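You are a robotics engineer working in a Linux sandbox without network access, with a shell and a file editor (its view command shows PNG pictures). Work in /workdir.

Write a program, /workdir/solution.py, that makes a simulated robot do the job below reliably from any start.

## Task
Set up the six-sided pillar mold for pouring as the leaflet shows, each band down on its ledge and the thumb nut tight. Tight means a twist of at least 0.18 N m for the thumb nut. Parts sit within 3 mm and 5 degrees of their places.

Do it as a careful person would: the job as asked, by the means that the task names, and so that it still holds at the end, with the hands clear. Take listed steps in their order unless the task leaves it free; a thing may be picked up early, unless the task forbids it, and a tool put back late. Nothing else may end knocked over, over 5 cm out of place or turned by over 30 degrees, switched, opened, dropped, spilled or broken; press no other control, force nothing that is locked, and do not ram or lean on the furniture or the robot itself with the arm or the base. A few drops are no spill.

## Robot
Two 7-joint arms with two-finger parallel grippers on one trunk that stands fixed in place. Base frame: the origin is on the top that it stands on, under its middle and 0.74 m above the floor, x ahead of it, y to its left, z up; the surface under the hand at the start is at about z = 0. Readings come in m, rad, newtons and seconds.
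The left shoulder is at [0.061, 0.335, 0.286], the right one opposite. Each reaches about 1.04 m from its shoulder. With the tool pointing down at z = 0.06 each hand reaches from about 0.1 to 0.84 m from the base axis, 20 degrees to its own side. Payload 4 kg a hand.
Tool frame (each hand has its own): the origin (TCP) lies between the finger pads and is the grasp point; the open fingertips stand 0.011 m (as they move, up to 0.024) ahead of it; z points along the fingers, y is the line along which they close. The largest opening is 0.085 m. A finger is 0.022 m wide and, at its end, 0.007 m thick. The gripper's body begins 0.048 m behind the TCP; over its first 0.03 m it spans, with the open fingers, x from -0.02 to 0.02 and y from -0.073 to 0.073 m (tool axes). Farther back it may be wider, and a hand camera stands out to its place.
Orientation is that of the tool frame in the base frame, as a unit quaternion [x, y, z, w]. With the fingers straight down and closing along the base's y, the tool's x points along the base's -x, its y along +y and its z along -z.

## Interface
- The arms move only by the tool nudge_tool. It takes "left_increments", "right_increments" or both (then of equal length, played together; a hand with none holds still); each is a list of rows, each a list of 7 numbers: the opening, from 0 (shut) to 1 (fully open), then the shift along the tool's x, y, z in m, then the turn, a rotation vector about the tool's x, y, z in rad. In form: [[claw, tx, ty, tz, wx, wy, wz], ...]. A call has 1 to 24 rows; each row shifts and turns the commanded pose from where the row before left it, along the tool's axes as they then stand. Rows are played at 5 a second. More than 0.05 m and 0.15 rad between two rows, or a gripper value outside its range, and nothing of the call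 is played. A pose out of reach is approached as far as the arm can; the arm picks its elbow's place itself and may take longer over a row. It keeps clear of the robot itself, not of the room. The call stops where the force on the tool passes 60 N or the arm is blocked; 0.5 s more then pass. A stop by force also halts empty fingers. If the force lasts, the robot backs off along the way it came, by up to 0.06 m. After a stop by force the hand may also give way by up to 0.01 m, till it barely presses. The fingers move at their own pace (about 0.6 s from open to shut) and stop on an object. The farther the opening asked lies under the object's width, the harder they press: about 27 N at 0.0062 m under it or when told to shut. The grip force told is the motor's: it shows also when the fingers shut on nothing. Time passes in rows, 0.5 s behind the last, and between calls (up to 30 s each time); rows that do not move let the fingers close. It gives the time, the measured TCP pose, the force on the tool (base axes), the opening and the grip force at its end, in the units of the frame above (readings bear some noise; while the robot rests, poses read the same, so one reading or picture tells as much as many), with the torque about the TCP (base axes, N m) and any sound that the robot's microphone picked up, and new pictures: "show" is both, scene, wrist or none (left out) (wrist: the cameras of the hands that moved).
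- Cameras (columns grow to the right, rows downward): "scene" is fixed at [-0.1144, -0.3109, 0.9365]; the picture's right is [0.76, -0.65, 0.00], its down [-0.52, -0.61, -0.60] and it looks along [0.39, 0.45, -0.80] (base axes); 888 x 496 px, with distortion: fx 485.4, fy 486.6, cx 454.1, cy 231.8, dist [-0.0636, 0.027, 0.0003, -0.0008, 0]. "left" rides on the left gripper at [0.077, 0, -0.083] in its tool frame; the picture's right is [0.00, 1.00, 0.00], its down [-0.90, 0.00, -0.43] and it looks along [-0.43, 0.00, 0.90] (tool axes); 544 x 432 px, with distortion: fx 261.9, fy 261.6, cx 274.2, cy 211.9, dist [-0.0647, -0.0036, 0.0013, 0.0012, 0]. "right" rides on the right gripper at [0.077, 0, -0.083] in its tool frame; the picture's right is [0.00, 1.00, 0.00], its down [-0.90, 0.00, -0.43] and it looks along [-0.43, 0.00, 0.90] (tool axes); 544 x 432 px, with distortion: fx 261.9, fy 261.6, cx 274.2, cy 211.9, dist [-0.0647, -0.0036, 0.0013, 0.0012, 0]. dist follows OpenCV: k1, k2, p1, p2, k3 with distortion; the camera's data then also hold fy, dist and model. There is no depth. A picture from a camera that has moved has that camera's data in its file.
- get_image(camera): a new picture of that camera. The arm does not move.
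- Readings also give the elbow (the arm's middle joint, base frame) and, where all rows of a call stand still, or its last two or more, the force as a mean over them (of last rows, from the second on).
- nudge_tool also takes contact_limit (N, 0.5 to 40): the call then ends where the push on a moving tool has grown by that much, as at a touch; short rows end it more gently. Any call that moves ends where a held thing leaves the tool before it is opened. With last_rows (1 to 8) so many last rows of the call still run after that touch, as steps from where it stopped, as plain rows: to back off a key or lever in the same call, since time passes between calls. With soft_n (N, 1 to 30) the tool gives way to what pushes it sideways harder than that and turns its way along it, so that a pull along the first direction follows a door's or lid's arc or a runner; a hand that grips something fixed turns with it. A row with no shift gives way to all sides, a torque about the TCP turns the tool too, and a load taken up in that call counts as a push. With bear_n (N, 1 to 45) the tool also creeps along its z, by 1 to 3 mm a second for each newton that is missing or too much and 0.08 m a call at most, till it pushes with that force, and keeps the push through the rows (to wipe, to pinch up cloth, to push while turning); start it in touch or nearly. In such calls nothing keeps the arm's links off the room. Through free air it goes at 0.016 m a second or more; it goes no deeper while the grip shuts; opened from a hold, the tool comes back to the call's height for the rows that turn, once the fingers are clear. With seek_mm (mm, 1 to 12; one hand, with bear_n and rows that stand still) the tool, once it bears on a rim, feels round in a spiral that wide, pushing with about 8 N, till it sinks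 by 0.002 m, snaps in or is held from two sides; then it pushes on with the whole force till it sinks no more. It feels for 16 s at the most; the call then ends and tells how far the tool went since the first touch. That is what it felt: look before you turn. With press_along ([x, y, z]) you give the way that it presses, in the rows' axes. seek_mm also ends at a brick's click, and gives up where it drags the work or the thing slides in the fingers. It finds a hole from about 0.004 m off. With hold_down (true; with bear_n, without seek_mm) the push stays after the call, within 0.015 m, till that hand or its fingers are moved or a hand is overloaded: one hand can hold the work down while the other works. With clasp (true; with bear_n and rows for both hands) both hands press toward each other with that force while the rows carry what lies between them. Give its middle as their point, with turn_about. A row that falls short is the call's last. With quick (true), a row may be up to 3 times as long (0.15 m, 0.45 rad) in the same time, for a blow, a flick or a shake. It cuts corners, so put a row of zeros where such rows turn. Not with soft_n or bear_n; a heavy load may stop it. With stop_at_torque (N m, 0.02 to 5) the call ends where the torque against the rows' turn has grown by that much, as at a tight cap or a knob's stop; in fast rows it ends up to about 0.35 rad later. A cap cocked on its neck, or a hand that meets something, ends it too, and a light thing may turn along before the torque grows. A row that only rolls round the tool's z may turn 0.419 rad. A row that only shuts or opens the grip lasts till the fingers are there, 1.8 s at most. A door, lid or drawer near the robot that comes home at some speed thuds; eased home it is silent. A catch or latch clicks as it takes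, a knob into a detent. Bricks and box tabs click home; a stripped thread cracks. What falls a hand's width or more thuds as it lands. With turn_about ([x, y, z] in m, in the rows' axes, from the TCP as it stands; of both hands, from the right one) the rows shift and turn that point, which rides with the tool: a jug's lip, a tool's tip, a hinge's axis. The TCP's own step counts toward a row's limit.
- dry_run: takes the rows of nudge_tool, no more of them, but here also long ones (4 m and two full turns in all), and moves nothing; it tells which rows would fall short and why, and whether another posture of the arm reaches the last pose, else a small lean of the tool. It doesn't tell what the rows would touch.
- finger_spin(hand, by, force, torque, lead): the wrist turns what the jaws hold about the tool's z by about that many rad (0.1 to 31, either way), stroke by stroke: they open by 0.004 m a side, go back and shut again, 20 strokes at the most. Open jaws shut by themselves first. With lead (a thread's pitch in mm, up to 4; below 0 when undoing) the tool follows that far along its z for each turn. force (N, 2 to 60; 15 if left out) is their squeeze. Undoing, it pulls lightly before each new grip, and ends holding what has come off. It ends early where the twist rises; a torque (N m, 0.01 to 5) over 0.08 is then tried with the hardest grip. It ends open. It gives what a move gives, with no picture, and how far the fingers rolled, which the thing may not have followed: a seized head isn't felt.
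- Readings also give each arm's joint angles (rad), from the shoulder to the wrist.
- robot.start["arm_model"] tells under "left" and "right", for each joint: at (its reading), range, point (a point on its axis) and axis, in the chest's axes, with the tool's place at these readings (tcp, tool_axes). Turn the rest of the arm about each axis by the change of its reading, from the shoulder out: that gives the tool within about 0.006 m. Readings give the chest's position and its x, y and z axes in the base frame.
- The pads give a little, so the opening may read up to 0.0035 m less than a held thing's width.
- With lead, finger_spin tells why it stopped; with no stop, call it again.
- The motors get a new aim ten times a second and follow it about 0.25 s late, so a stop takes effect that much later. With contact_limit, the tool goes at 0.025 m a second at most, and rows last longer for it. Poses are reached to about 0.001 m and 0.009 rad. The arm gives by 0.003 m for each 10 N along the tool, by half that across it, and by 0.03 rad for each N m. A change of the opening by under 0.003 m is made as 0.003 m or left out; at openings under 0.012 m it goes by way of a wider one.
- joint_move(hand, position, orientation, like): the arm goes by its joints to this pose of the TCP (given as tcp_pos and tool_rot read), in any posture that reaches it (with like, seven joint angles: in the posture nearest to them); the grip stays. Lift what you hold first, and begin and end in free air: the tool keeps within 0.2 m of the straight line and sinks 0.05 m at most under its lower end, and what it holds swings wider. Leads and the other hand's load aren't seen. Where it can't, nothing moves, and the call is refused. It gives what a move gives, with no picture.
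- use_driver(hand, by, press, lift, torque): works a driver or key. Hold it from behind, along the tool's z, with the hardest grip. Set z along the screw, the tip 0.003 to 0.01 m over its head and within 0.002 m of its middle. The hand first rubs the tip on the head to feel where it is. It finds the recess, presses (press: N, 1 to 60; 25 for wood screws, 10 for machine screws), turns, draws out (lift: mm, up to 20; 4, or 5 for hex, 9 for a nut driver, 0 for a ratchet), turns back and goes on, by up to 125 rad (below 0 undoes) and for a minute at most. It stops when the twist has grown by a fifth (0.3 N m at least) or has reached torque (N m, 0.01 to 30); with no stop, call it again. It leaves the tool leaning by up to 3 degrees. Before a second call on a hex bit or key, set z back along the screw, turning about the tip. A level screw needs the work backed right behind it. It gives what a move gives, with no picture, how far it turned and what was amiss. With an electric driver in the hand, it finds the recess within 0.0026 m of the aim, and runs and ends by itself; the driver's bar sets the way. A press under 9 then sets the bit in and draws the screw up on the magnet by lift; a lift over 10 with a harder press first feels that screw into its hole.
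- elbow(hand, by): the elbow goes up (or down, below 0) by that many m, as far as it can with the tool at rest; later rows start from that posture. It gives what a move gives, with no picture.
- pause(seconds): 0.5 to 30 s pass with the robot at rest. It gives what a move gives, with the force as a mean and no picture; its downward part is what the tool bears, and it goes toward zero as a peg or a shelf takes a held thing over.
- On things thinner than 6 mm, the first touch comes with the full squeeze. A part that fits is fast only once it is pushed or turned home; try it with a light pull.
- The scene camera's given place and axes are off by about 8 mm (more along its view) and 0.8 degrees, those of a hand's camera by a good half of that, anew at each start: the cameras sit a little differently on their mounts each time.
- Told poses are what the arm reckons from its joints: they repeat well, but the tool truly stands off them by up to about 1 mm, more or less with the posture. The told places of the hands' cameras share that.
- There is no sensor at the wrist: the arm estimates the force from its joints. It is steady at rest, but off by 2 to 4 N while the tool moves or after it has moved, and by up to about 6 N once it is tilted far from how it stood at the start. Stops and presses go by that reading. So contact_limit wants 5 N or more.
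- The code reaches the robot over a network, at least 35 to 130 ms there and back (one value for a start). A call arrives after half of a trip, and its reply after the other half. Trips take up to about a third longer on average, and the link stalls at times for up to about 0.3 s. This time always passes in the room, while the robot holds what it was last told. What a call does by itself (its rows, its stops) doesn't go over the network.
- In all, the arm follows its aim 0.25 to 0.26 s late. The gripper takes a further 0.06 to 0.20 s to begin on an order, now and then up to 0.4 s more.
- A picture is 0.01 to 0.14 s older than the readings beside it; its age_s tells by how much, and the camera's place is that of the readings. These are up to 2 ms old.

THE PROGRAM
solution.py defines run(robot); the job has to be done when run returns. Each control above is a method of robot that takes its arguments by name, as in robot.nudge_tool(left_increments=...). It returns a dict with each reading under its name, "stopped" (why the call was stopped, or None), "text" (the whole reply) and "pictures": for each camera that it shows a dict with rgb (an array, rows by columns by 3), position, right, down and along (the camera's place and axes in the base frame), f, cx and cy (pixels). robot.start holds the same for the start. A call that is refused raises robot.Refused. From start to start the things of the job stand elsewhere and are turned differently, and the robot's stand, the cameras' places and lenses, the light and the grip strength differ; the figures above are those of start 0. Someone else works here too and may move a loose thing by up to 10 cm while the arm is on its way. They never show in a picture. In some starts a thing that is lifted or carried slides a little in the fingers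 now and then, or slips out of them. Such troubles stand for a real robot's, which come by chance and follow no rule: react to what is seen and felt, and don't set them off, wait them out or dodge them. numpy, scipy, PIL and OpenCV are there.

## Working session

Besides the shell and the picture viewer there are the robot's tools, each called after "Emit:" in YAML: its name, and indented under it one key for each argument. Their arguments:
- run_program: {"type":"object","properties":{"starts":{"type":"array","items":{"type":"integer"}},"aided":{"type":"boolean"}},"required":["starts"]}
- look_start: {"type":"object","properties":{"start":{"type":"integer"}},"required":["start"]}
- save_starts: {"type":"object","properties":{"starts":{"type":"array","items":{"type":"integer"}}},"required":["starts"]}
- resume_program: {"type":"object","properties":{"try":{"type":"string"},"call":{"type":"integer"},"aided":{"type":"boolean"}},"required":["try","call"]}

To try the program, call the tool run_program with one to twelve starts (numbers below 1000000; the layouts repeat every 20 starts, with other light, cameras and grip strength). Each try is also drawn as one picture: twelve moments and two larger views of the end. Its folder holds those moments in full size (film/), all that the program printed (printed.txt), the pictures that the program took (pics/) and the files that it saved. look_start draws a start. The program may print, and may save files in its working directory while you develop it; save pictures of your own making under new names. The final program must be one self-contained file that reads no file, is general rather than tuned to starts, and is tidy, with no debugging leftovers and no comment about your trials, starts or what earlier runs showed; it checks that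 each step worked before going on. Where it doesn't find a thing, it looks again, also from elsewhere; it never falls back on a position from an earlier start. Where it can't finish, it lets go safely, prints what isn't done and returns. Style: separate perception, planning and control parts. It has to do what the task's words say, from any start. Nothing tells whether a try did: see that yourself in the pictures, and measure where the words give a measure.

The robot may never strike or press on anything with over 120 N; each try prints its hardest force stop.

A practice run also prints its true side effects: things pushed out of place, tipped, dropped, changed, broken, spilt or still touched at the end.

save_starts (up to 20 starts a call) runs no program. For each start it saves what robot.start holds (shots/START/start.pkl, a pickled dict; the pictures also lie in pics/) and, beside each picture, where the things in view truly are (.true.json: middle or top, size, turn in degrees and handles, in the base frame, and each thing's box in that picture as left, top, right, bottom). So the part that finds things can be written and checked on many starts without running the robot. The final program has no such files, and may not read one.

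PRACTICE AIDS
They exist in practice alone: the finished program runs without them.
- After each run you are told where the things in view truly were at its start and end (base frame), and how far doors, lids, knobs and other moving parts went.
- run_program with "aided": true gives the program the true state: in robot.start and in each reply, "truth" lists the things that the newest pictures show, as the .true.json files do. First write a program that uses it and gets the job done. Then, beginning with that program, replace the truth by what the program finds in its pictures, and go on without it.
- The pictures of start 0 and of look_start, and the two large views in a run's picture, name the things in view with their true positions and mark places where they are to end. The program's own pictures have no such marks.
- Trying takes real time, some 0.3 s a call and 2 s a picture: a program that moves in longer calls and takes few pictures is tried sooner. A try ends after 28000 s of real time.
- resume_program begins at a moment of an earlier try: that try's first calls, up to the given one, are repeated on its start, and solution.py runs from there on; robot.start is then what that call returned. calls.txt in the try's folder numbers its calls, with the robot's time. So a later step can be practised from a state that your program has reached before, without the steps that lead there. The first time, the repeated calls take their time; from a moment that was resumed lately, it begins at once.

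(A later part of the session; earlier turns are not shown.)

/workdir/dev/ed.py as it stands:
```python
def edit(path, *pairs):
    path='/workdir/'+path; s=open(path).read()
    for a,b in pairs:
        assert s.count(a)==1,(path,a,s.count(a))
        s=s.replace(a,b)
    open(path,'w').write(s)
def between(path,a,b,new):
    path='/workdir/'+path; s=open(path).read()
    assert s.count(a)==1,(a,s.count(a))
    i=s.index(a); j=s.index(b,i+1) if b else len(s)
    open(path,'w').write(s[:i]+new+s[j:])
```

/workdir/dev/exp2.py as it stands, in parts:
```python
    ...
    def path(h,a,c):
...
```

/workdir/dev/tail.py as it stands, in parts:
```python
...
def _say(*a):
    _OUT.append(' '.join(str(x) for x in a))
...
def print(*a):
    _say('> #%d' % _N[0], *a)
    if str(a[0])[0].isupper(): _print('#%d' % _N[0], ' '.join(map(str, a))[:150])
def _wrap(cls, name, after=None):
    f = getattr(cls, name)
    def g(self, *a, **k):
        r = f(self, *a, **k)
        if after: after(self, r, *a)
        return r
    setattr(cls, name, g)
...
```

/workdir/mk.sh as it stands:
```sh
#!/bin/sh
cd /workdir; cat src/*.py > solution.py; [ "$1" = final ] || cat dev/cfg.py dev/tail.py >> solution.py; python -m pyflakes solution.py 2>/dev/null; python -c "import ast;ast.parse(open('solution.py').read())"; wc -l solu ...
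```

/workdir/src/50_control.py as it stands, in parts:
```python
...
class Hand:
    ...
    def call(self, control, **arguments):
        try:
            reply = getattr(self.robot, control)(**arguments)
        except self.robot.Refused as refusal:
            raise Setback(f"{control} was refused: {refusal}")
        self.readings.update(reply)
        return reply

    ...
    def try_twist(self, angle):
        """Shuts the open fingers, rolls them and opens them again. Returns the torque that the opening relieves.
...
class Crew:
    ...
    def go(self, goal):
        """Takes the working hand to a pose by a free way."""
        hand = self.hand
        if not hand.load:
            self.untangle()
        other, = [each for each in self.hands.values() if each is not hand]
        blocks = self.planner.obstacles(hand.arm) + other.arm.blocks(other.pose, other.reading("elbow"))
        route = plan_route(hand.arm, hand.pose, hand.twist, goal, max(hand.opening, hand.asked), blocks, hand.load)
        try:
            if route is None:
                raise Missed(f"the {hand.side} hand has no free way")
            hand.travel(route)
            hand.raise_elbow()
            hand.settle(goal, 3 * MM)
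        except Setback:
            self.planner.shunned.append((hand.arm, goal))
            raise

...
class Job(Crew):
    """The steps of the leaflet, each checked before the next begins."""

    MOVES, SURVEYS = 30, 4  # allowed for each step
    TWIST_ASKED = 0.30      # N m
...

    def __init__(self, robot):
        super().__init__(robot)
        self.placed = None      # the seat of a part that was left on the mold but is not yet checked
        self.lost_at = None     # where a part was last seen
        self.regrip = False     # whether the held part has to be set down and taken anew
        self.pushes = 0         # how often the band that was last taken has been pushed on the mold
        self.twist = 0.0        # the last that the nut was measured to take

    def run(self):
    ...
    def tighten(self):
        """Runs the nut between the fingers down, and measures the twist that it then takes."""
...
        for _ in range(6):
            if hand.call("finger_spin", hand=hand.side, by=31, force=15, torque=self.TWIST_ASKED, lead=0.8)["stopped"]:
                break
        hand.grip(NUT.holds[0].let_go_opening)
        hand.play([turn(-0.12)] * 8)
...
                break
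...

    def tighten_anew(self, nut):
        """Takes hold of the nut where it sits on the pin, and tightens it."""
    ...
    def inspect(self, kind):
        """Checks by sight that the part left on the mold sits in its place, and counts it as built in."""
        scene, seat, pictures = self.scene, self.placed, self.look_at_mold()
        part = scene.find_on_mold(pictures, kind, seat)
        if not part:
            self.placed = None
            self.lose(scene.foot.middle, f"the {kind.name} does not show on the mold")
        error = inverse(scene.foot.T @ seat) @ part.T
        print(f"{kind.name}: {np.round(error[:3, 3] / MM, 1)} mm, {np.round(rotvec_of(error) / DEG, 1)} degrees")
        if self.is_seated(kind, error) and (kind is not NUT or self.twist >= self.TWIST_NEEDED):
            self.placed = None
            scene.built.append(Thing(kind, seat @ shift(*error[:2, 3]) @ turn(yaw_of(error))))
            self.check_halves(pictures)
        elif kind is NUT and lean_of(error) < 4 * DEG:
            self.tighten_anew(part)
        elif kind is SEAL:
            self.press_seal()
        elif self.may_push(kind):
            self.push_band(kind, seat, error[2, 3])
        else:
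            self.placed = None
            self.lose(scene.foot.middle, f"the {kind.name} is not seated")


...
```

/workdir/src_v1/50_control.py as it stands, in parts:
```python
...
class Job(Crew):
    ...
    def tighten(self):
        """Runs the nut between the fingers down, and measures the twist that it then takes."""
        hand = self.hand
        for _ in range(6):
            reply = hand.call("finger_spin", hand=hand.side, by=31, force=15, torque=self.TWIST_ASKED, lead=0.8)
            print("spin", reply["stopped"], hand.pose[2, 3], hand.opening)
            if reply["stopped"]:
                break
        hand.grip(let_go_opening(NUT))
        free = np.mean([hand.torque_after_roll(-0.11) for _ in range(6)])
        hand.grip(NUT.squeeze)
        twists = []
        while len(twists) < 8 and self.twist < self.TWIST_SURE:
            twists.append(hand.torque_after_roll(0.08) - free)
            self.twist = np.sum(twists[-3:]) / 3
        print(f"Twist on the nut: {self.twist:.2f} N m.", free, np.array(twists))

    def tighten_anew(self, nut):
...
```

```bash
cd /workdir; python - <<'E'
import sys; sys.path.insert(0,'dev')
from ed import *
p='src/50_control.py'
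edit(p,
('''    TWIST_NEEDED = 0.24     # the task's 0.18 and twice the scatter of a reading
''','''    TWIST_NEEDED = 0.25     # the task's 0.18 and twice the scatter of a reading
'''),
('''        twists = []
        while len(twists) < 8 and sum(twist >= self.TWIST_NEEDED for twist in twists) < 2:
            twists.append(hand.try_twist(0.12))
        self.twist = max(twists)
        print(f"Twist on the nut: {self.twist:.2f} N m.", np.array(twists))
''','''        for _ in range(8):  # the pads take the knurl better at some angles than at others
            self.twist = max(self.twist, hand.try_twist(0.12))
            if self.twist >= self.TWIST_NEEDED:
                break
        print(f"Twist on the nut: {self.twist:.2f} N m.")
'''),
('''        hand = self.hand
        for _ in range(6):
            if hand.call("finger_spin"''','''        hand, self.twist = self.hand, 0.0
        for _ in range(6):
            if hand.call("finger_spin"'''),
('''            self.twist = 0.0
            self.tighten_anew(part)''','''            self.tighten_anew(part)'''))
E
cat >> dev/tail.py <<'E'
_wrap(Hand, 'try_twist', lambda h, r, a: _say('   #%d twist %.2f' % (_N[0], r)))
E
./mk.sh; cat src/40_planning.py
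```

```text
2370 solution.py


# ======================================================================================
# Planning
# ======================================================================================

HEADROOM = 0.155    # whatever travels sideways stays this high, above all loose parts
MORE_HEIGHTS = (0.0, 0.05, 0.10, 0.16, 0.22)
STRADDLE = 0.0125   # an opening that passes the pin


class Arm:
    """The reach of one arm, taken as a shoulder, a raised elbow and a wrist."""

    NEAREST, FARTHEST = 0.255, 0.720
    MOST_TWIST, MOST_BEND = 2.6, 1.9
    EASY_JOINTS = np.array([0.0, -0.25, 0.0, 1.9, 0.0, 1.5, 0.0])    # elbow up, fingers down

    def __init__(self, start, side):
        self.model = model = start["arm_model"][side]
        self.chest = placed(start["chest position"], start["chest axes"])
        points = np.array(model["point"])
        self.side = side
        self.outward = 1.0 if side == "left" else -1.0
        self.shoulder = apply(self.chest, points[1])
        self.upper, self.fore = norm(points[3] - points[1]), norm(points[5] - points[3])
        self.hand = norm(model["tcp"] - points[5])
        self.pedestal = post(0.058, self.shoulder[2] + 0.06, 0.0, *self.shoulder[:2])
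        self.rest = tool_pose((0.35, 0.51 * self.outward, 0.42), 0.5 * self.outward)

    def tool_at(self, joints):
        T = self.chest
        for point, axis, change in zip(self.model["point"], self.model["axis"], joints - self.model["at"]):
            T = T @ shift(*point) @ pose(rotvec=change * np.array(axis)) @ inverse(shift(*point))
        return T @ placed(self.model["tcp"], self.model["tool_axes"])

    def way_to_ease(self, joints):
        """Postures that bring the elbow up, and the tool poses that then swing the wrist through straight."""
        bent, over = (np.array([*self.EASY_JOINTS[:4], joints[4] / 2, bend, joints[6] / 2])
                      for bend in (np.copysign(0.7, joints[5]), 0.7))
        swing = [*np.linspace(bent, over, 16), *np.linspace(over, self.EASY_JOINTS, 24)[1:]]
        return np.linspace(joints, bent, 4)[1:], [self.tool_at(posture) for posture in swing]

    def wrist(self, T):
        return T[..., :3, 3] - self.hand * T[..., :3, 2]

    def elbow(self, T):
        span = self.wrist(T) - self.shoulder
        length, ahead = norm(span)[..., None], unit(span)
        along = (self.upper ** 2 - self.fore ** 2 + length ** 2) / (2 * length)
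        rise = np.sqrt(np.maximum(self.upper ** 2 - along ** 2, 0))
        return self.shoulder + along * ahead + rise * unit(UP - ahead * ahead[..., 2:])

    def bearing(self, T):
        span = self.wrist(T) - self.shoulder
        return np.arctan2(span[..., 1], span[..., 0])

    def strain(self, T, with_twist=True):
        """Near 0 for an easy pose, over 1 for one that is out of reach."""
        span, y, z = self.wrist(T) - self.shoulder, T[..., :3, 1], T[..., :3, 2]
        forearm, across = unit(self.wrist(T) - self.elbow(T)), unit(np.cross(span, UP))
        sideways, straightness = dot(across, z), dot(forearm, z)
        untwisted = across - (sideways / (1 + straightness))[..., None] * (forearm + z)
        twist = np.arctan2(dot(np.cross(untwisted, y), z), dot(untwisted, y))
        stretch = (2 * norm(span) - self.NEAREST - self.FARTHEST) / (self.FARTHEST - self.NEAREST)
        return np.max([np.abs(stretch), np.arccos(np.clip(straightness, -1, 1)) / self.MOST_BEND,
                       with_twist * (np.abs(twist) + 1.5 * np.abs(sideways)) / self.MOST_TWIST], axis=0)

    def eased(self, T, elbow_ahead=False):
        """The pose moved level, to or from the shoulder, until it is well in reach."""
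        span = self.wrist(T) - self.shoulder
        least = max((self.NEAREST + 0.01) ** 2 - span[2] ** 2,
                    elbow_ahead * (self.fore ** 2 - (span[2] - self.upper) ** 2), 0.01)
        most = max((self.FARTHEST - 0.015) ** 2 - span[2] ** 2, least)
        radius = norm(span[:2])
        return shift(*span[:2] * (np.clip(radius, least ** 0.5, most ** 0.5) / radius - 1)) @ T

    def balls(self, poses):
        """Balls along the forearm and the upper arm's far half, for each pose."""
        elbow, wrist = self.elbow(poses), self.wrist(poses)
        centres = [elbow + t * (wrist - elbow) for t in np.linspace(0, 1, 6)]
        centres += [elbow + t * (self.shoulder - elbow) for t in (0.17, 0.33, 0.5)]
        return np.stack(centres, 1), np.full(len(centres), 0.062)

    def blocks(self, T, elbow):
        """This arm as an obstacle to the other."""
        return [self.pedestal, rod(self.shoulder, elbow, 0.06), rod(elbow, self.wrist(T), 0.06),
                rod(self.wrist(T), T[:3, 3], 0.06), Block(T, 0.07, 0.035, 0.045, -0.2, 0.0)]


def clearance(centres, radii, blocks):
    """The least gap between balls and blocks, for each pose."""
    gaps = [np.min(block.distance(centres) - radii, axis=-1) for block in blocks]
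    return np.min(gaps, axis=0) if gaps else np.full(len(centres), np.inf)


def hand_clearance(arm, poses, opening, blocks, load=None):
    """The least gap of the arm, its hand and its load to the blocks, for each pose."""
    poses = np.reshape(poses, (-1, 4, 4))
    pads, rest = hand_balls(round(opening, 3))
    balls = np.concatenate([pads, rest])
    if load:
        points = apply(load.T, load.kind.solid.sample(0.015)[0])
        balls = np.concatenate([balls, np.pad(points, ((0, 0), (0, 1)))])
    return np.min([clearance(apply(poses, balls[:, :3]), balls[:, 3], blocks + [arm.pedestal]),
                   clearance(*arm.balls(poses), blocks),
                   np.min(apply(poses, rest[:, :3])[..., 2] - rest[:, 3], axis=-1)], axis=0)


def lowest_point(T, opening, load=None):
    balls = np.concatenate(hand_balls(round(opening, 3)))
    low = np.min(apply(T, balls[:, :3])[:, 2] - balls[:, 3])
    return min(low, apply(T @ load.T, load.kind.solid.triangles)[..., 2].min()) if load else low


def plan_route(arm, start, twist, goal, opening, blocks, load=None):
    """Poses that lead up from the start, across and down to the goal, or None.

    The hand turns the way round that its wrist allows: twist is how far it is turned now.
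    """
    ends = np.array([tool_angles(start), tool_angles(goal)])
    twist += wrap(ends[0, 0] - arm.bearing(start) - twist)
    ends[1, 0] = ends[0, 0] + wrap(arm.bearing(goal) - arm.bearing(start)) + wrap(ends[1, 0] - arm.bearing(goal)) - twist
    at_ends = hand_clearance(arm, [start, goal], opening, blocks, load).min()
    detours = [[]] + [[(x, y * arm.outward)] for x, y in ((0.33, 0.10), (0.27, 0.0), (0.45, 0.15), (0.36, 0.30))]
    best, best_gap = None, 0.0
    for lean, detour, elbow_ahead, more in itertools.product((1.0, 0.4), detours, (True, False), MORE_HEIGHTS):
        first, last = ends * (1, lean, lean)
        least = HEADROOM - min(lowest_point(tool_pose((0, 0, 0), *angles), opening, load) for angles in (first, last))
        heights = [max(T[2, 3], least + more) for T in (start, goal)]
        corners = np.array([(*start[:2, 3], heights[0]), *[(*xy, max(heights)) for xy in detour],
                            (*goal[:2, 3], heights[1])])
        lengths = np.concatenate([[0], np.cumsum(norm(np.diff(corners, axis=0)) + 1e-6)])
        count = int(max(lengths[-1] / 0.035, np.abs(last - first).sum() / 0.13)) + 2
        across = [arm.eased(tool_pose([np.interp(t * lengths[-1], lengths, c) for c in corners.T],
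                                      *(first + t * (last - first))), elbow_ahead)
                  for t in np.linspace(0, 1, count)]
        route = [T for A, B in zip([start] + across, across + [goal]) if max(gap(A, B)) > 1e-4 for T in line(A, B)]
        if not route:
            return [goal]
        if arm.strain(np.array(route), False).max() > max(1.0, arm.strain(start, False)) + 0.01:
            continue
        gaps = hand_clearance(arm, route, opening, blocks, load)
        room = np.minimum(*[at_ends + 0.3 * norm(np.array(route)[:, :3, 3] - T[:3, 3]) for T in (start, goal)])
        if np.all(gaps >= np.minimum(0.03, room - 0.002)):
            return route
        if gaps.min() > best_gap:
            best, best_gap = route, gaps.min()
    return best


def survey_poses(arm, round_number):
    """Poses high over the table from which the hand's camera sees its half of the work; others each round."""
    places = [(0.36, 0.38, 90), (0.56, 0.34, 90), (0.56, 0.10, 60), (0.40, 0.14, 20), (0.21, 0.06, 0),
              (0.36, 0.20, -100), (0.55, 0.02, -110)]
    dx, dy, turned = ((0, 0, 0), (-0.04, 0.06, -25), (0.03, 0.03, 20), (-0.02, -0.04, 10))[round_number % 4]
    poses = [tool_pose((x + dx, (y + dy) * arm.outward, 0.35), (yaw + turned) * arm.outward * DEG)
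             for x, y, yaw in places]
    return [T for T in map(arm.eased, poses) if hand_clearance(arm, T, OPEN, MAST)[0] > 0.02]


def raised(T, height):
    return shift(z=height) @ T


def drawn_out(T, opening, height):
    """The tool pose moved up, in the plane of its pads, until the whole hand is over a height."""
    way = UP - T[:3, 1] * T[2, 1]
    return shift(*way / way[2] * max(0.0, height - lowest_point(T, opening))) @ T


def tool_at_rest(load, spot):
    """The tool pose that sets a held part on the table, or as near to it as the fingertips allow."""
    T = spot @ inverse(load.T)
    return raised(T, max(0.0, 0.001 - lowest_point(T, load.hold.width)))


@dataclass(eq=False)
class Grasp:
    """A way to take a thing: which arm, how the thing will sit in the tool, how wide to open."""

    arm: Arm
    load: Thing
    opening: float

    @property
    def thing(self):
        return self.load.origin

    @property
    def pick(self):
        return self.thing.T @ inverse(self.load.T)

    @property
    def near(self):
        """The pose from which the open fingers come down."""
        return drawn_out(self.pick, self.opening, self.thing.top + 0.015)

    @property
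    def overlook(self):
        """A pose over all parts from which the camera sees the thing and what is round it."""
        yaw, tilt, _ = tool_angles(self.pick)
        T = tool_pose(self.pick[:3, 3], yaw, np.clip(tilt, -25 * DEG, 25 * DEG))
        return self.arm.eased(raised(T, max(HEADROOM, self.thing.top + 0.03) + 0.01 - lowest_point(T, OPEN)))


def awkwardness(T):
    """The cost of a tool pose that leans, or whose fingers close along a slant."""
    lean = lean_of(T @ FINGERS_DOWN)
    return 4 * lean + 2 * lean ** 2 + 4 * abs(T[2, 1])


class Planner:
    """Chooses grasps, seats, resting spots and viewpoints that the arms reach freely."""

    TILTS = np.array([0, 8, -8, 16, -16, 24, -24, 36, -36, 46, -46, -58]) * DEG
    MOST_SLANT = 0.55       # of the line along which the fingers close
    MOST_HOVER = 0.008      # of a part that is let go because the fingertips have reached the table
    TURNING = 20.0          # the cost of each quarter turn that a part still needs

    def __init__(self, arms, scene):
        self.arms, self.scene = arms, scene
        self.shunned = []   # tool poses that did not work out

    def obstacles(self, arm, things=None):
        other, = [each for each in self.arms if each is not arm]
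        unseen = [] if self.scene.leaflet else [Block(np.eye(4), 2.0, 2.0, 0.0, 0.0, 0.29)]
        things = self.scene.things if things is None else things
        return (MAST + unseen + other.blocks(other.rest, other.elbow(other.rest))
                + [block for thing in things for block in thing.blocks])

    def misgiving(self, arm, poses):
        """The cost of going again where it did not work out."""
        return 3 * sum(any(np.all(np.less(gap(failed, T), (0.03, 0.1))) for T in poses)
                       for each, failed in self.shunned if each is arm)

    def effort(self, arm, poses):
        """The cost of standing at these poses; infinite if one is out of reach."""
        strain = arm.strain(np.array(poses)).max()
        return np.inf if strain > 1 else strain ** 6 + awkwardness(poses[0]) + self.misgiving(arm, poses)

    def crowding(self, arm, poses, opening, blocks, load=None):
        """The cost of passing close to things; infinite if it is too close."""
        room = hand_clearance(arm, poses, opening, blocks, load).min()
        return np.inf if room < 0.004 else 2 * max(0.0, 1 - room / 0.02) ** 2

    def seats(self, kind):
        """The poses, in the foot's frame, in which a part is at home."""
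        halves = [part for part in self.scene.built if part.kind is HALF]
        if kind is HALF and halves:
            yaws = [SIXTH * round(yaw_of(halves[0].T) / SIXTH) + np.pi]
        else:
            yaws = np.arange(6) * SIXTH
        centre = self.scene.pin_tip[:2] if kind in (SEAL, CAP, NUT) else (0, 0)
        return [shift(*centre, kind.seat) @ turn(yaw) for yaw in yaws]

    def over_mold(self, kind):
        """The height of a part's underside at which it clears what is built."""
        return max(kind.entry, 0.142 if self.scene.built else 0.0) + 0.014

    def seat_for(self, arm, load):
        """(cost, seat) of the easiest way to put a held part in."""
        kind, scene, options = load.kind, self.scene, []
        for seat in self.seats(kind) if load.hold.true else []:
            poses = [scene.foot.T @ raised(seat, height - kind.seat) @ inverse(load.T)
                     for height in np.linspace(kind.release, self.over_mold(kind), 4)]
            if lean_of(poses[0] @ FINGERS_DOWN) <= kind.most_tilt + 3 * DEG:
                options.append((self.effort(arm, poses), seat, poses))
        best, blocks = (np.inf, None), [block for part in scene.mold for block in part.blocks]
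        for cost, seat, poses in sorted(options, key=cost_of):
            if cost < best[0] and hand_clearance(arm, poses, load.hold.width, blocks).min() > 0:
                others = [thing for thing in scene.screens + scene.loose if thing is not load.origin]
                cost += self.crowding(arm, poses, load.hold.let_go_opening, self.obstacles(arm, others))
                best = min(best, (cost, seat), key=cost_of)
        return best

    def grasps(self, thing):
        """(cost, grasp) for each way in which an arm reaches a thing, cheapest first."""
        kind, found = thing.kind, []
        for hold, side, tilt in itertools.product(kind.holds, (1, -1), self.TILTS):
            x, y, z = side * thing.T[:3, :3] @ hold.closing
            if abs(z) > self.MOST_SLANT:
                continue
            T = tool_pose(apply(thing.T, hold.point), np.arctan2(x, -y), tilt, -np.arcsin(z))
            deep = T @ shift(z=PAD_DEPTH - fingertip(hold.width))
            T = drawn_out(deep, hold.width, 0.0028)
            links = hand_balls(round(hold.width + 0.012, 3))[1]
            if gap(T, deep)[0] > 0.0095 or clearance(apply(T, links[None, :, :3]), links[:, 3], thing.blocks) < 0.001:
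                continue
            for arm, (margin, haste) in itertools.product(self.arms, ((0.024, 0.0), (0.012, 0.5))):
                grasp = Grasp(arm, Thing(kind, inverse(T) @ thing.T, hold, thing), min(OPEN, hold.width + margin))
                found.append((self.effort(arm, [T, grasp.near]) + haste + 100 * gap(T, deep)[0], grasp))
        return sorted((option for option in found if option[0] < np.inf), key=cost_of)

    def approach(self, grasp):
        """The cost of how closely the open hand passes other things on its way to a grasp."""
        others = [thing for thing in self.scene.things if thing is not grasp.thing]
        arm, blocks = grasp.arm, self.obstacles(grasp.arm, others)
        above = arm.eased(drawn_out(grasp.near, OPEN, HEADROOM))
        poses = line(above, grasp.near) + line(grasp.near, grasp.pick, 0.015)
        return (self.crowding(arm, poses, grasp.opening, blocks) + self.misgiving(arm, [grasp.overlook])
                + self.crowding(arm, [grasp.overlook, above, raised(above, 0.08)], OPEN, blocks))

    def cheapest(self, things, onward, at_least=lambda load: 0.0):
        """The best grasp of one of these things, given what onward(arm, load) says the rest will cost; or None."""
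        best = (np.inf, None)
        options = [(cost + at_least(grasp.load), cost, grasp) for thing in things for cost, grasp in self.grasps(thing)]
        for bound, cost, grasp in sorted(options, key=cost_of):
            if bound >= best[0]:
                break
            crowding = self.approach(grasp)
            if bound + crowding < best[0]:
                best = min(best, (cost + crowding + onward(grasp.arm, grasp.load)[0], grasp), key=cost_of)
        return best[1]

    def setting_down(self, load):
        """The least that it costs to set a held part down."""
        return min((cost for cost, _ in self.stances(load)), default=np.inf) + 0.8

    def grasp_for(self, things):
        """The best grasp of one of these things: to put it in, to turn it, or to get it out of a tight place."""
        return (self.cheapest(things, self.seat_for) or self.cheapest(things, self.spot_for, self.setting_down)
                or self.cheapest(things, self.any_spot, self.setting_down))

    def grasp_to_free(self, things):
        """A grasp of a loose part that keeps the hands from these things, or None."""
        def distance(other):
            return min(norm(other.middle - thing.middle) for thing in things)

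        gone = []
        for other in sorted((other for other in self.scene.loose if other not in things), key=distance)[:3]:
            gone.append(other)
            with self.scene.supposing(gone, []):
                freed = self.grasp_for(things)
            if freed:
                return self.cheapest([other], self.any_spot, self.setting_down)
        return None

    def grasp_to_push(self, band):
        """The easiest grasp of a band at its seat, or None."""
        return self.cheapest([band], lambda arm, load: (0.0 if load.hold.true else np.inf, None))

    def grasp_to_turn(self, nut):
        """The easiest upright grasp of the nut on the mold, or None."""
        others = self.scene.screens + self.scene.loose
        upright = [grasp for _, grasp in self.grasps(Thing(NUT, shift(*nut.T[:3, 3])))
                   if lean_of(grasp.pick @ FINGERS_DOWN) < DEG]
        return next((grasp for grasp in upright
                     if self.crowding(grasp.arm, [grasp.pick], OPEN, self.obstacles(grasp.arm, others)) < np.inf), None)

    def spots(self, load):
        """Free places on the table before the robot, the roomiest first."""
        grid = np.array(list(itertools.product(np.arange(0.2, 0.63, 0.03), np.arange(-0.36, 0.37, 0.03), [0.005])))
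        blocks = self.obstacles(self.arms[0], [thing for thing in self.scene.things if thing is not load.origin])
        room = clearance(grid[:, None], 0.0, blocks)
        merit = np.minimum(room, 0.11) - 0.15 * norm(grid[:, :2] - (0.36, 0.0))
        spots = []
        for i in np.argsort(-merit):
            if room[i] > 0.06 and all(norm(grid[i, :2] - spot) > 0.05 for spot in spots):
                spots.append(grid[i, :2])
        return spots

    def stances(self, load):
        """(cost, rest) for the ways in which the hand can leave a held part on the table, cheapest first."""
        links, found = hand_balls(round(load.hold.width, 3))[1], []
        for rest in load.kind.rests:
            options = []
            for T in (rest @ twin for twin in load.kind.twins):
                tool = tool_at_rest(load, T)
                hover = gap(tool @ load.T, T)[0]
                if (abs(tool[2, 1]) < self.MOST_SLANT and tool[2, 2] < 0.1 and hover < self.MOST_HOVER
                        and np.min(apply(tool, links[:, :3])[:, 2] - links[:, 3]) > 0.006):
                    options.append((awkwardness(tool) + 300 * hover + self.TURNING * quarter_turns(T), T))
            found += [min(options, key=cost_of)] if options else []
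        return sorted(found, key=cost_of)

    def leads_on(self, thing):
        """Whether a part that was set down could next be put in, or be turned nearer to upright."""
        def onward(grasp):
            if quarter_turns(thing.T):
                return any(quarter_turns(T) < quarter_turns(thing.T) for _, T in self.stances(grasp.load))
            return self.seat_for(grasp.arm, grasp.load)[1] is not None

        return any(onward(grasp) and self.approach(grasp) < np.inf for _, grasp in self.grasps(thing))

    def placings(self, arm, load, stance):
        """(cost, pose) for the easiest ways to set a held part down so, at one free place after another."""
        blocks = self.obstacles(arm, [thing for thing in self.scene.things if thing is not load.origin])
        for spot in self.spots(load):
            options = []
            for yaw in np.arange(12) * SIXTH / 2:
                T = shift(*spot) @ turn(yaw) @ stance
                poses = [raised(tool_at_rest(load, T), height) for height in (0.0, 0.05, 0.1)]
                options.append((self.effort(arm, poses[:2]), T, poses))
            for cost, T, poses in sorted(options, key=cost_of)[:4]:
                if cost < np.inf and hand_clearance(arm, poses[0], load.hold.width, blocks, load)[0] > 0.004:
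                    cost += self.crowding(arm, poses, load.hold.let_go_opening, blocks)
                    if cost < np.inf:
                        yield cost, T

    def spot_for(self, arm, load):
        """(cost, pose) of a rest on the table from which a held part can be taken anew and brought on."""
        for _, stance in self.stances(load):
            for cost, T in itertools.islice(self.placings(arm, load, stance), 5):
                thing = Thing(load.kind, T)
                with self.scene.supposing([load.origin], [thing]):
                    if self.leads_on(thing):
                        return cost + self.TURNING * quarter_turns(T), T
        return np.inf, None

    def any_spot(self, arm, load):
        """(cost, pose) of some rest on the table for a held part."""
        return next(((cost + self.TURNING * quarter_turns(T), T) for _, stance in self.stances(load)
                     for cost, T in self.placings(arm, load, stance)), (np.inf, None))

    def views(self, arm, point, height, count, yaw_now):
        """Up to count poses from which a hand's camera sees a point from different sides."""
        bearing, blocks, options = arm.bearing(tool_pose(point, 0.0)), self.obstacles(arm), []
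        for twist in np.linspace(-2.2, 2.2, 11):
            for level, tilt in itertools.product(np.arange(height, max(height, 0.19) + 0.02, 0.04), (0.2, 0.0, -0.25)):
                T = tool_pose(point, bearing + twist, tilt) @ shift(z=-(level - point[2]) / np.cos(tilt))
                if gap(T, arm.eased(T))[0] < 0.05:
                    T = arm.eased(T)
                if arm.strain(T) < 1 and hand_clearance(arm, T, OPEN, blocks)[0] > 0.025:
                    options.append((twist, T))
                    break
        chosen, now = [], wrap(yaw_now - bearing)
        while options and len(chosen) < count:
            apart = [min([abs(twist - other) for other, _ in chosen] + [0.7 * count]) for twist, _ in options]
            chosen.append(options.pop(np.argmax(np.array(apart) - [0.1 * abs(twist - now) for twist, _ in options])))
            now = chosen[-1][0]
        return [T for _, T in chosen]

    def push_on_seal(self, tilts, heights):
        """(arm, turn of the tool) for fingertips that straddle the pin and follow it down between two heights."""
        others, options = self.scene.screens + self.scene.loose + [self.scene.foot], []
        pin = self.scene.mold[1].blocks
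        for arm, tilt, yaw in itertools.product(self.arms, tilts, np.arange(24) * SIXTH / 4):
            R = tool_pose((0, 0, 0), yaw, tilt)
            poses = [self.fingers_on_pin(R, height) for height in np.linspace(min(heights), 0.175, 6)]
            options.append((self.effort(arm, poses), arm, R, poses))
        best = (np.inf, None, None)
        for cost, arm, R, poses in sorted(options, key=cost_of):
            if cost < best[0] and hand_clearance(arm, poses, STRADDLE, pin).min() > 0.002:
                cost += self.crowding(arm, poses, STRADDLE, self.obstacles(arm, others))
                best = min(best, (cost, arm, R), key=cost_of)
        return best[1:]

    def fingers_on_pin(self, R, height):
        """The tool pose, turned as R, whose fingertips' lowest part is on the pin's axis at a height."""
        corner = (PAD_HALF_WIDTH * np.clip(-10 * R[2, 0], -1, 1), 0.0, fingertip(STRADDLE))
        axis = apply(self.scene.foot.T, (*self.scene.pin_tip[:2], height))
        return shift(*axis - apply(R, corner)) @ R
```

```bash
cd /workdir; for s in 310 311 312 313 314 315 316; do echo == $s; grep -E "^> #[0-9]+ (wick|seal:|mold half|wide|narrow|center|thumb|The|Leav|Setb)|SOUND" runs/041_start$s/log.txt | cut -c1-120; done
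```

```text
== 310
> #88 wick pin: [0.4 0.5 0.9] mm, [-0.1 -0.1  0.8] degrees
> #152 seal: [ 0.1 -0.4 -0.6] mm, [-0.4  0.   0.3] degrees
> #189 mold half: [-0.1  0.2  0.7] mm, [-0.1  0.1  0.4] degrees
   #206 SOUND heard: thud
> #206 Setback: the right hand was stopped: stopped in row 18 (right hand): the held thing left the tool; the commanded 
> #208 Setback: the mold half is not in the hand.
> #301 mold half: [-0.5  0.3  0.5] mm, [-0.   0.1 -0.3] degrees
   #316 SOUND heard: thud
> #316 Setback: the right hand was stopped: stopped in row 12 (right hand): the held thing left the tool; the commanded 
> #317 Setback: the wide band is not in the hand.
> #373 wide band: [-0.3  0.4  0.4] mm, [0.5 0.2 0.3] degrees
> #409 narrow band: [-0.  -0.1  0.8] mm, [-0.  -0.  -0.2] degrees
> #443 centering cap: [ 0.1 -0.2  1. ] mm, [-0.4 -0.1 -0.1] degrees
> #496 thumb nut: [-0.   0.4  0.7] mm, [-0.  -0.1 -0.3] degrees
> #497 The mold is set up.
== 311
> #87 wick pin: [ 0.3 -0.6 -0.8] mm, [ 0.1 -0.   0.3] degrees
> #151 seal: [-0.9 -0.7 -1. ] mm, [-0.2  0.1 -0.4] degrees
> #188 mold half: [0.1 0.3 0.4] mm, [-0.   0.   0.3] degrees
> #226 mold half: [0.1 0.3 0.4] mm, [ 0.1  0.1 -0.2] degrees
> #261 wide band: [-0.4  0.1 -1. ] mm, [ 0.1 -0.5  0.2] degrees
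   #279 SOUND heard: thud
> #279 Setback: the right hand was stopped: stopped in row 6 (right hand): the held thing left the tool; the commanded p
> #280 Setback: the narrow band is not in the hand.
> #335 narrow band: [-0.3 -0.   1.3] mm, [-0.2 -0.  -0.1] degrees
> #365 centering cap: [-0.1  0.1  0.6] mm, [ 0.  -0.2  0.2] degrees
> #419 thumb nut: [-0.6 -0.1  0.3] mm, [-0.4  2.2  2. ] degrees
> #421 The mold is set up.
== 312
> #88 wick pin: [ 0.2 -0.1  0.8] mm, [ 0.1 -0.1  0.1] degrees
> #146 seal: [-0.2  0.2  0.3] mm, [0.  0.1 0.8] degrees
> #183 mold half: [-0.1  0.1  0.8] mm, [-0.1  0.2  0.2] degrees
> #218 mold half: [-0.1  0.2  0.6] mm, [0.1 0.1 0. ] degrees
> #253 wide band: [ 0.3 -0.4  0.9] mm, [ 0.  -1.1  0.2] degrees
> #285 narrow band: [ 0.  -0.5  0.3] mm, [ 0.2 -0.3 -0.2] degrees
> #322 centering cap: [0.  0.1 1.5] mm, [-0.4 -0.6  0.1] degrees
> #380 thumb nut: [-0.1 -0.2  0.6] mm, [-0.4  0.1  1.3] degrees
> #408 thumb nut: [-0.1 -0.   0.6] mm, [-0.1  0.4 -0.4] degrees
> #436 thumb nut: [ 0.4 -0.5  0.7] mm, [-0.2 -0.6  0.1] degrees
> #437 The mold is set up.
== 313
> #85 wick pin: [-0.6 -0.3  0.8] mm, [-0.   0.  -0.4] degrees
> #140 seal: [0.1 0.7 1. ] mm, [-0.4 -0.4 -0.6] degrees
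> #176 mold half: [-0.1 -0.1  1.1] mm, [0.  0.  0.2] degrees
> #208 mold half: [ 0.4 -0.1  1.3] mm, [ 0.  -0.2  0.1] degrees
> #236 wide band: [-0.7  0.1  3.4] mm, [ 2.2  2.6 -0.1] degrees
> #254 wide band: [ 0.3 -0.9 -0.4] mm, [-0.3 -0.3 -0.1] degrees
> #283 narrow band: [0.8 0.8 0.7] mm, [ 0.5 -0.  -0.1] degrees
> #315 centering cap: [-0.4 -0.5  1.9] mm, [-0.2  0.6 -0.3] degrees
> #367 thumb nut: [-0.3  0.2  0.9] mm, [ 0.3  0.3 -0.9] degrees
> #368 The mold is set up.
== 314
> #83 wick pin: [ 0.4 -0.7 -0.2] mm, [-0.   0.1 -0.4] degrees
> #148 seal: [-0.7 -0.1  0.1] mm, [-0.7  0.3  0.2] degrees
> #185 mold half: [-0.7 -0.3  0.6] mm, [-0.2  0.1  0.4] degrees
> #220 mold half: [ 0.2 -0.1  0.6] mm, [-0.1 -0.1  0.2] degrees
> #258 wide band: [ 0.7 -0.3 -1.2] mm, [ 0.2 -0.7  0.2] degrees
> #292 narrow band: [-0.3 -0.2  0.5] mm, [ 0.2  0.1 -0.4] degrees
> #323 centering cap: [0.9 0.6 1. ] mm, [ 0.6 -0.1  0.3] degrees
> #373 thumb nut: [-0.1 -0.6 -0.3] mm, [0.1 0.5 0.2] degrees
> #374 The mold is set up.
== 315
> #83 wick pin: [-0.3  0.3 -0.1] mm, [-0.  -0.  -0.5] degrees
> #142 seal: [ 0.4  0.7 -0. ] mm, [-0.7  0.1 -0.4] degrees
> #179 mold half: [-0.1 -0.3  0.8] mm, [-0.2 -0.1 -0.5] degrees
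> #209 mold half: [-0.1  0.3  1. ] mm, [ 0.1 -0.1 -0.1] degrees
> #243 wide band: [ 0.1 -0.7 -0.4] mm, [-0.3 -0.5  0.2] degrees
> #278 narrow band: [ 0.2 -0.4  0.1] mm, [-0.1 -0.5 -0.1] degrees
> #311 centering cap: [ 0.4 -0.8  1.5] mm, [-0.5 -0.1 -0.1] degrees
> #362 thumb nut: [-0.   0.6  0.5] mm, [ 0.2  0.2 -0.3] degrees
> #363 The mold is set up.
== 316
> #80 wick pin: [ 0.4 -0.3  0.6] mm, [-0.1 -0.1 -1.1] degrees
> #144 seal: [ 0.  -0.4  1.2] mm, [-0.1  0.4 -1.3] degrees
> #180 mold half: [-0.4 -0.1  1.3] mm, [-0.2  0.1 -0.2] degrees
> #218 mold half: [0.  0.6 0.6] mm, [0.2 0.  0.2] degrees
> #254 wide band: [ 0.5 -0.4  5.8] mm, [ 1.5 -2.6 -0.2] degrees
> #271 wide band: [ 1.2 -0.3  0.8] mm, [ 0.  -0.4  0.2] degrees
> #309 narrow band: [ 1.1 -0.4  1.2] mm, [ 0.2 -0.5 -0.5] degrees
> #344 centering cap: [-0.3 -0.4  1.4] mm, [-0.2 -0.3 -0.2] degrees
> #437 thumb nut: [-0.3 -0.   0.8] mm, [0.4 0.1 0.8] degrees
> #465 thumb nut: [ 0.  -0.2  1. ] mm, [ 0.5 -0.3  2.4] degrees
> #467 The mold is set up.
```

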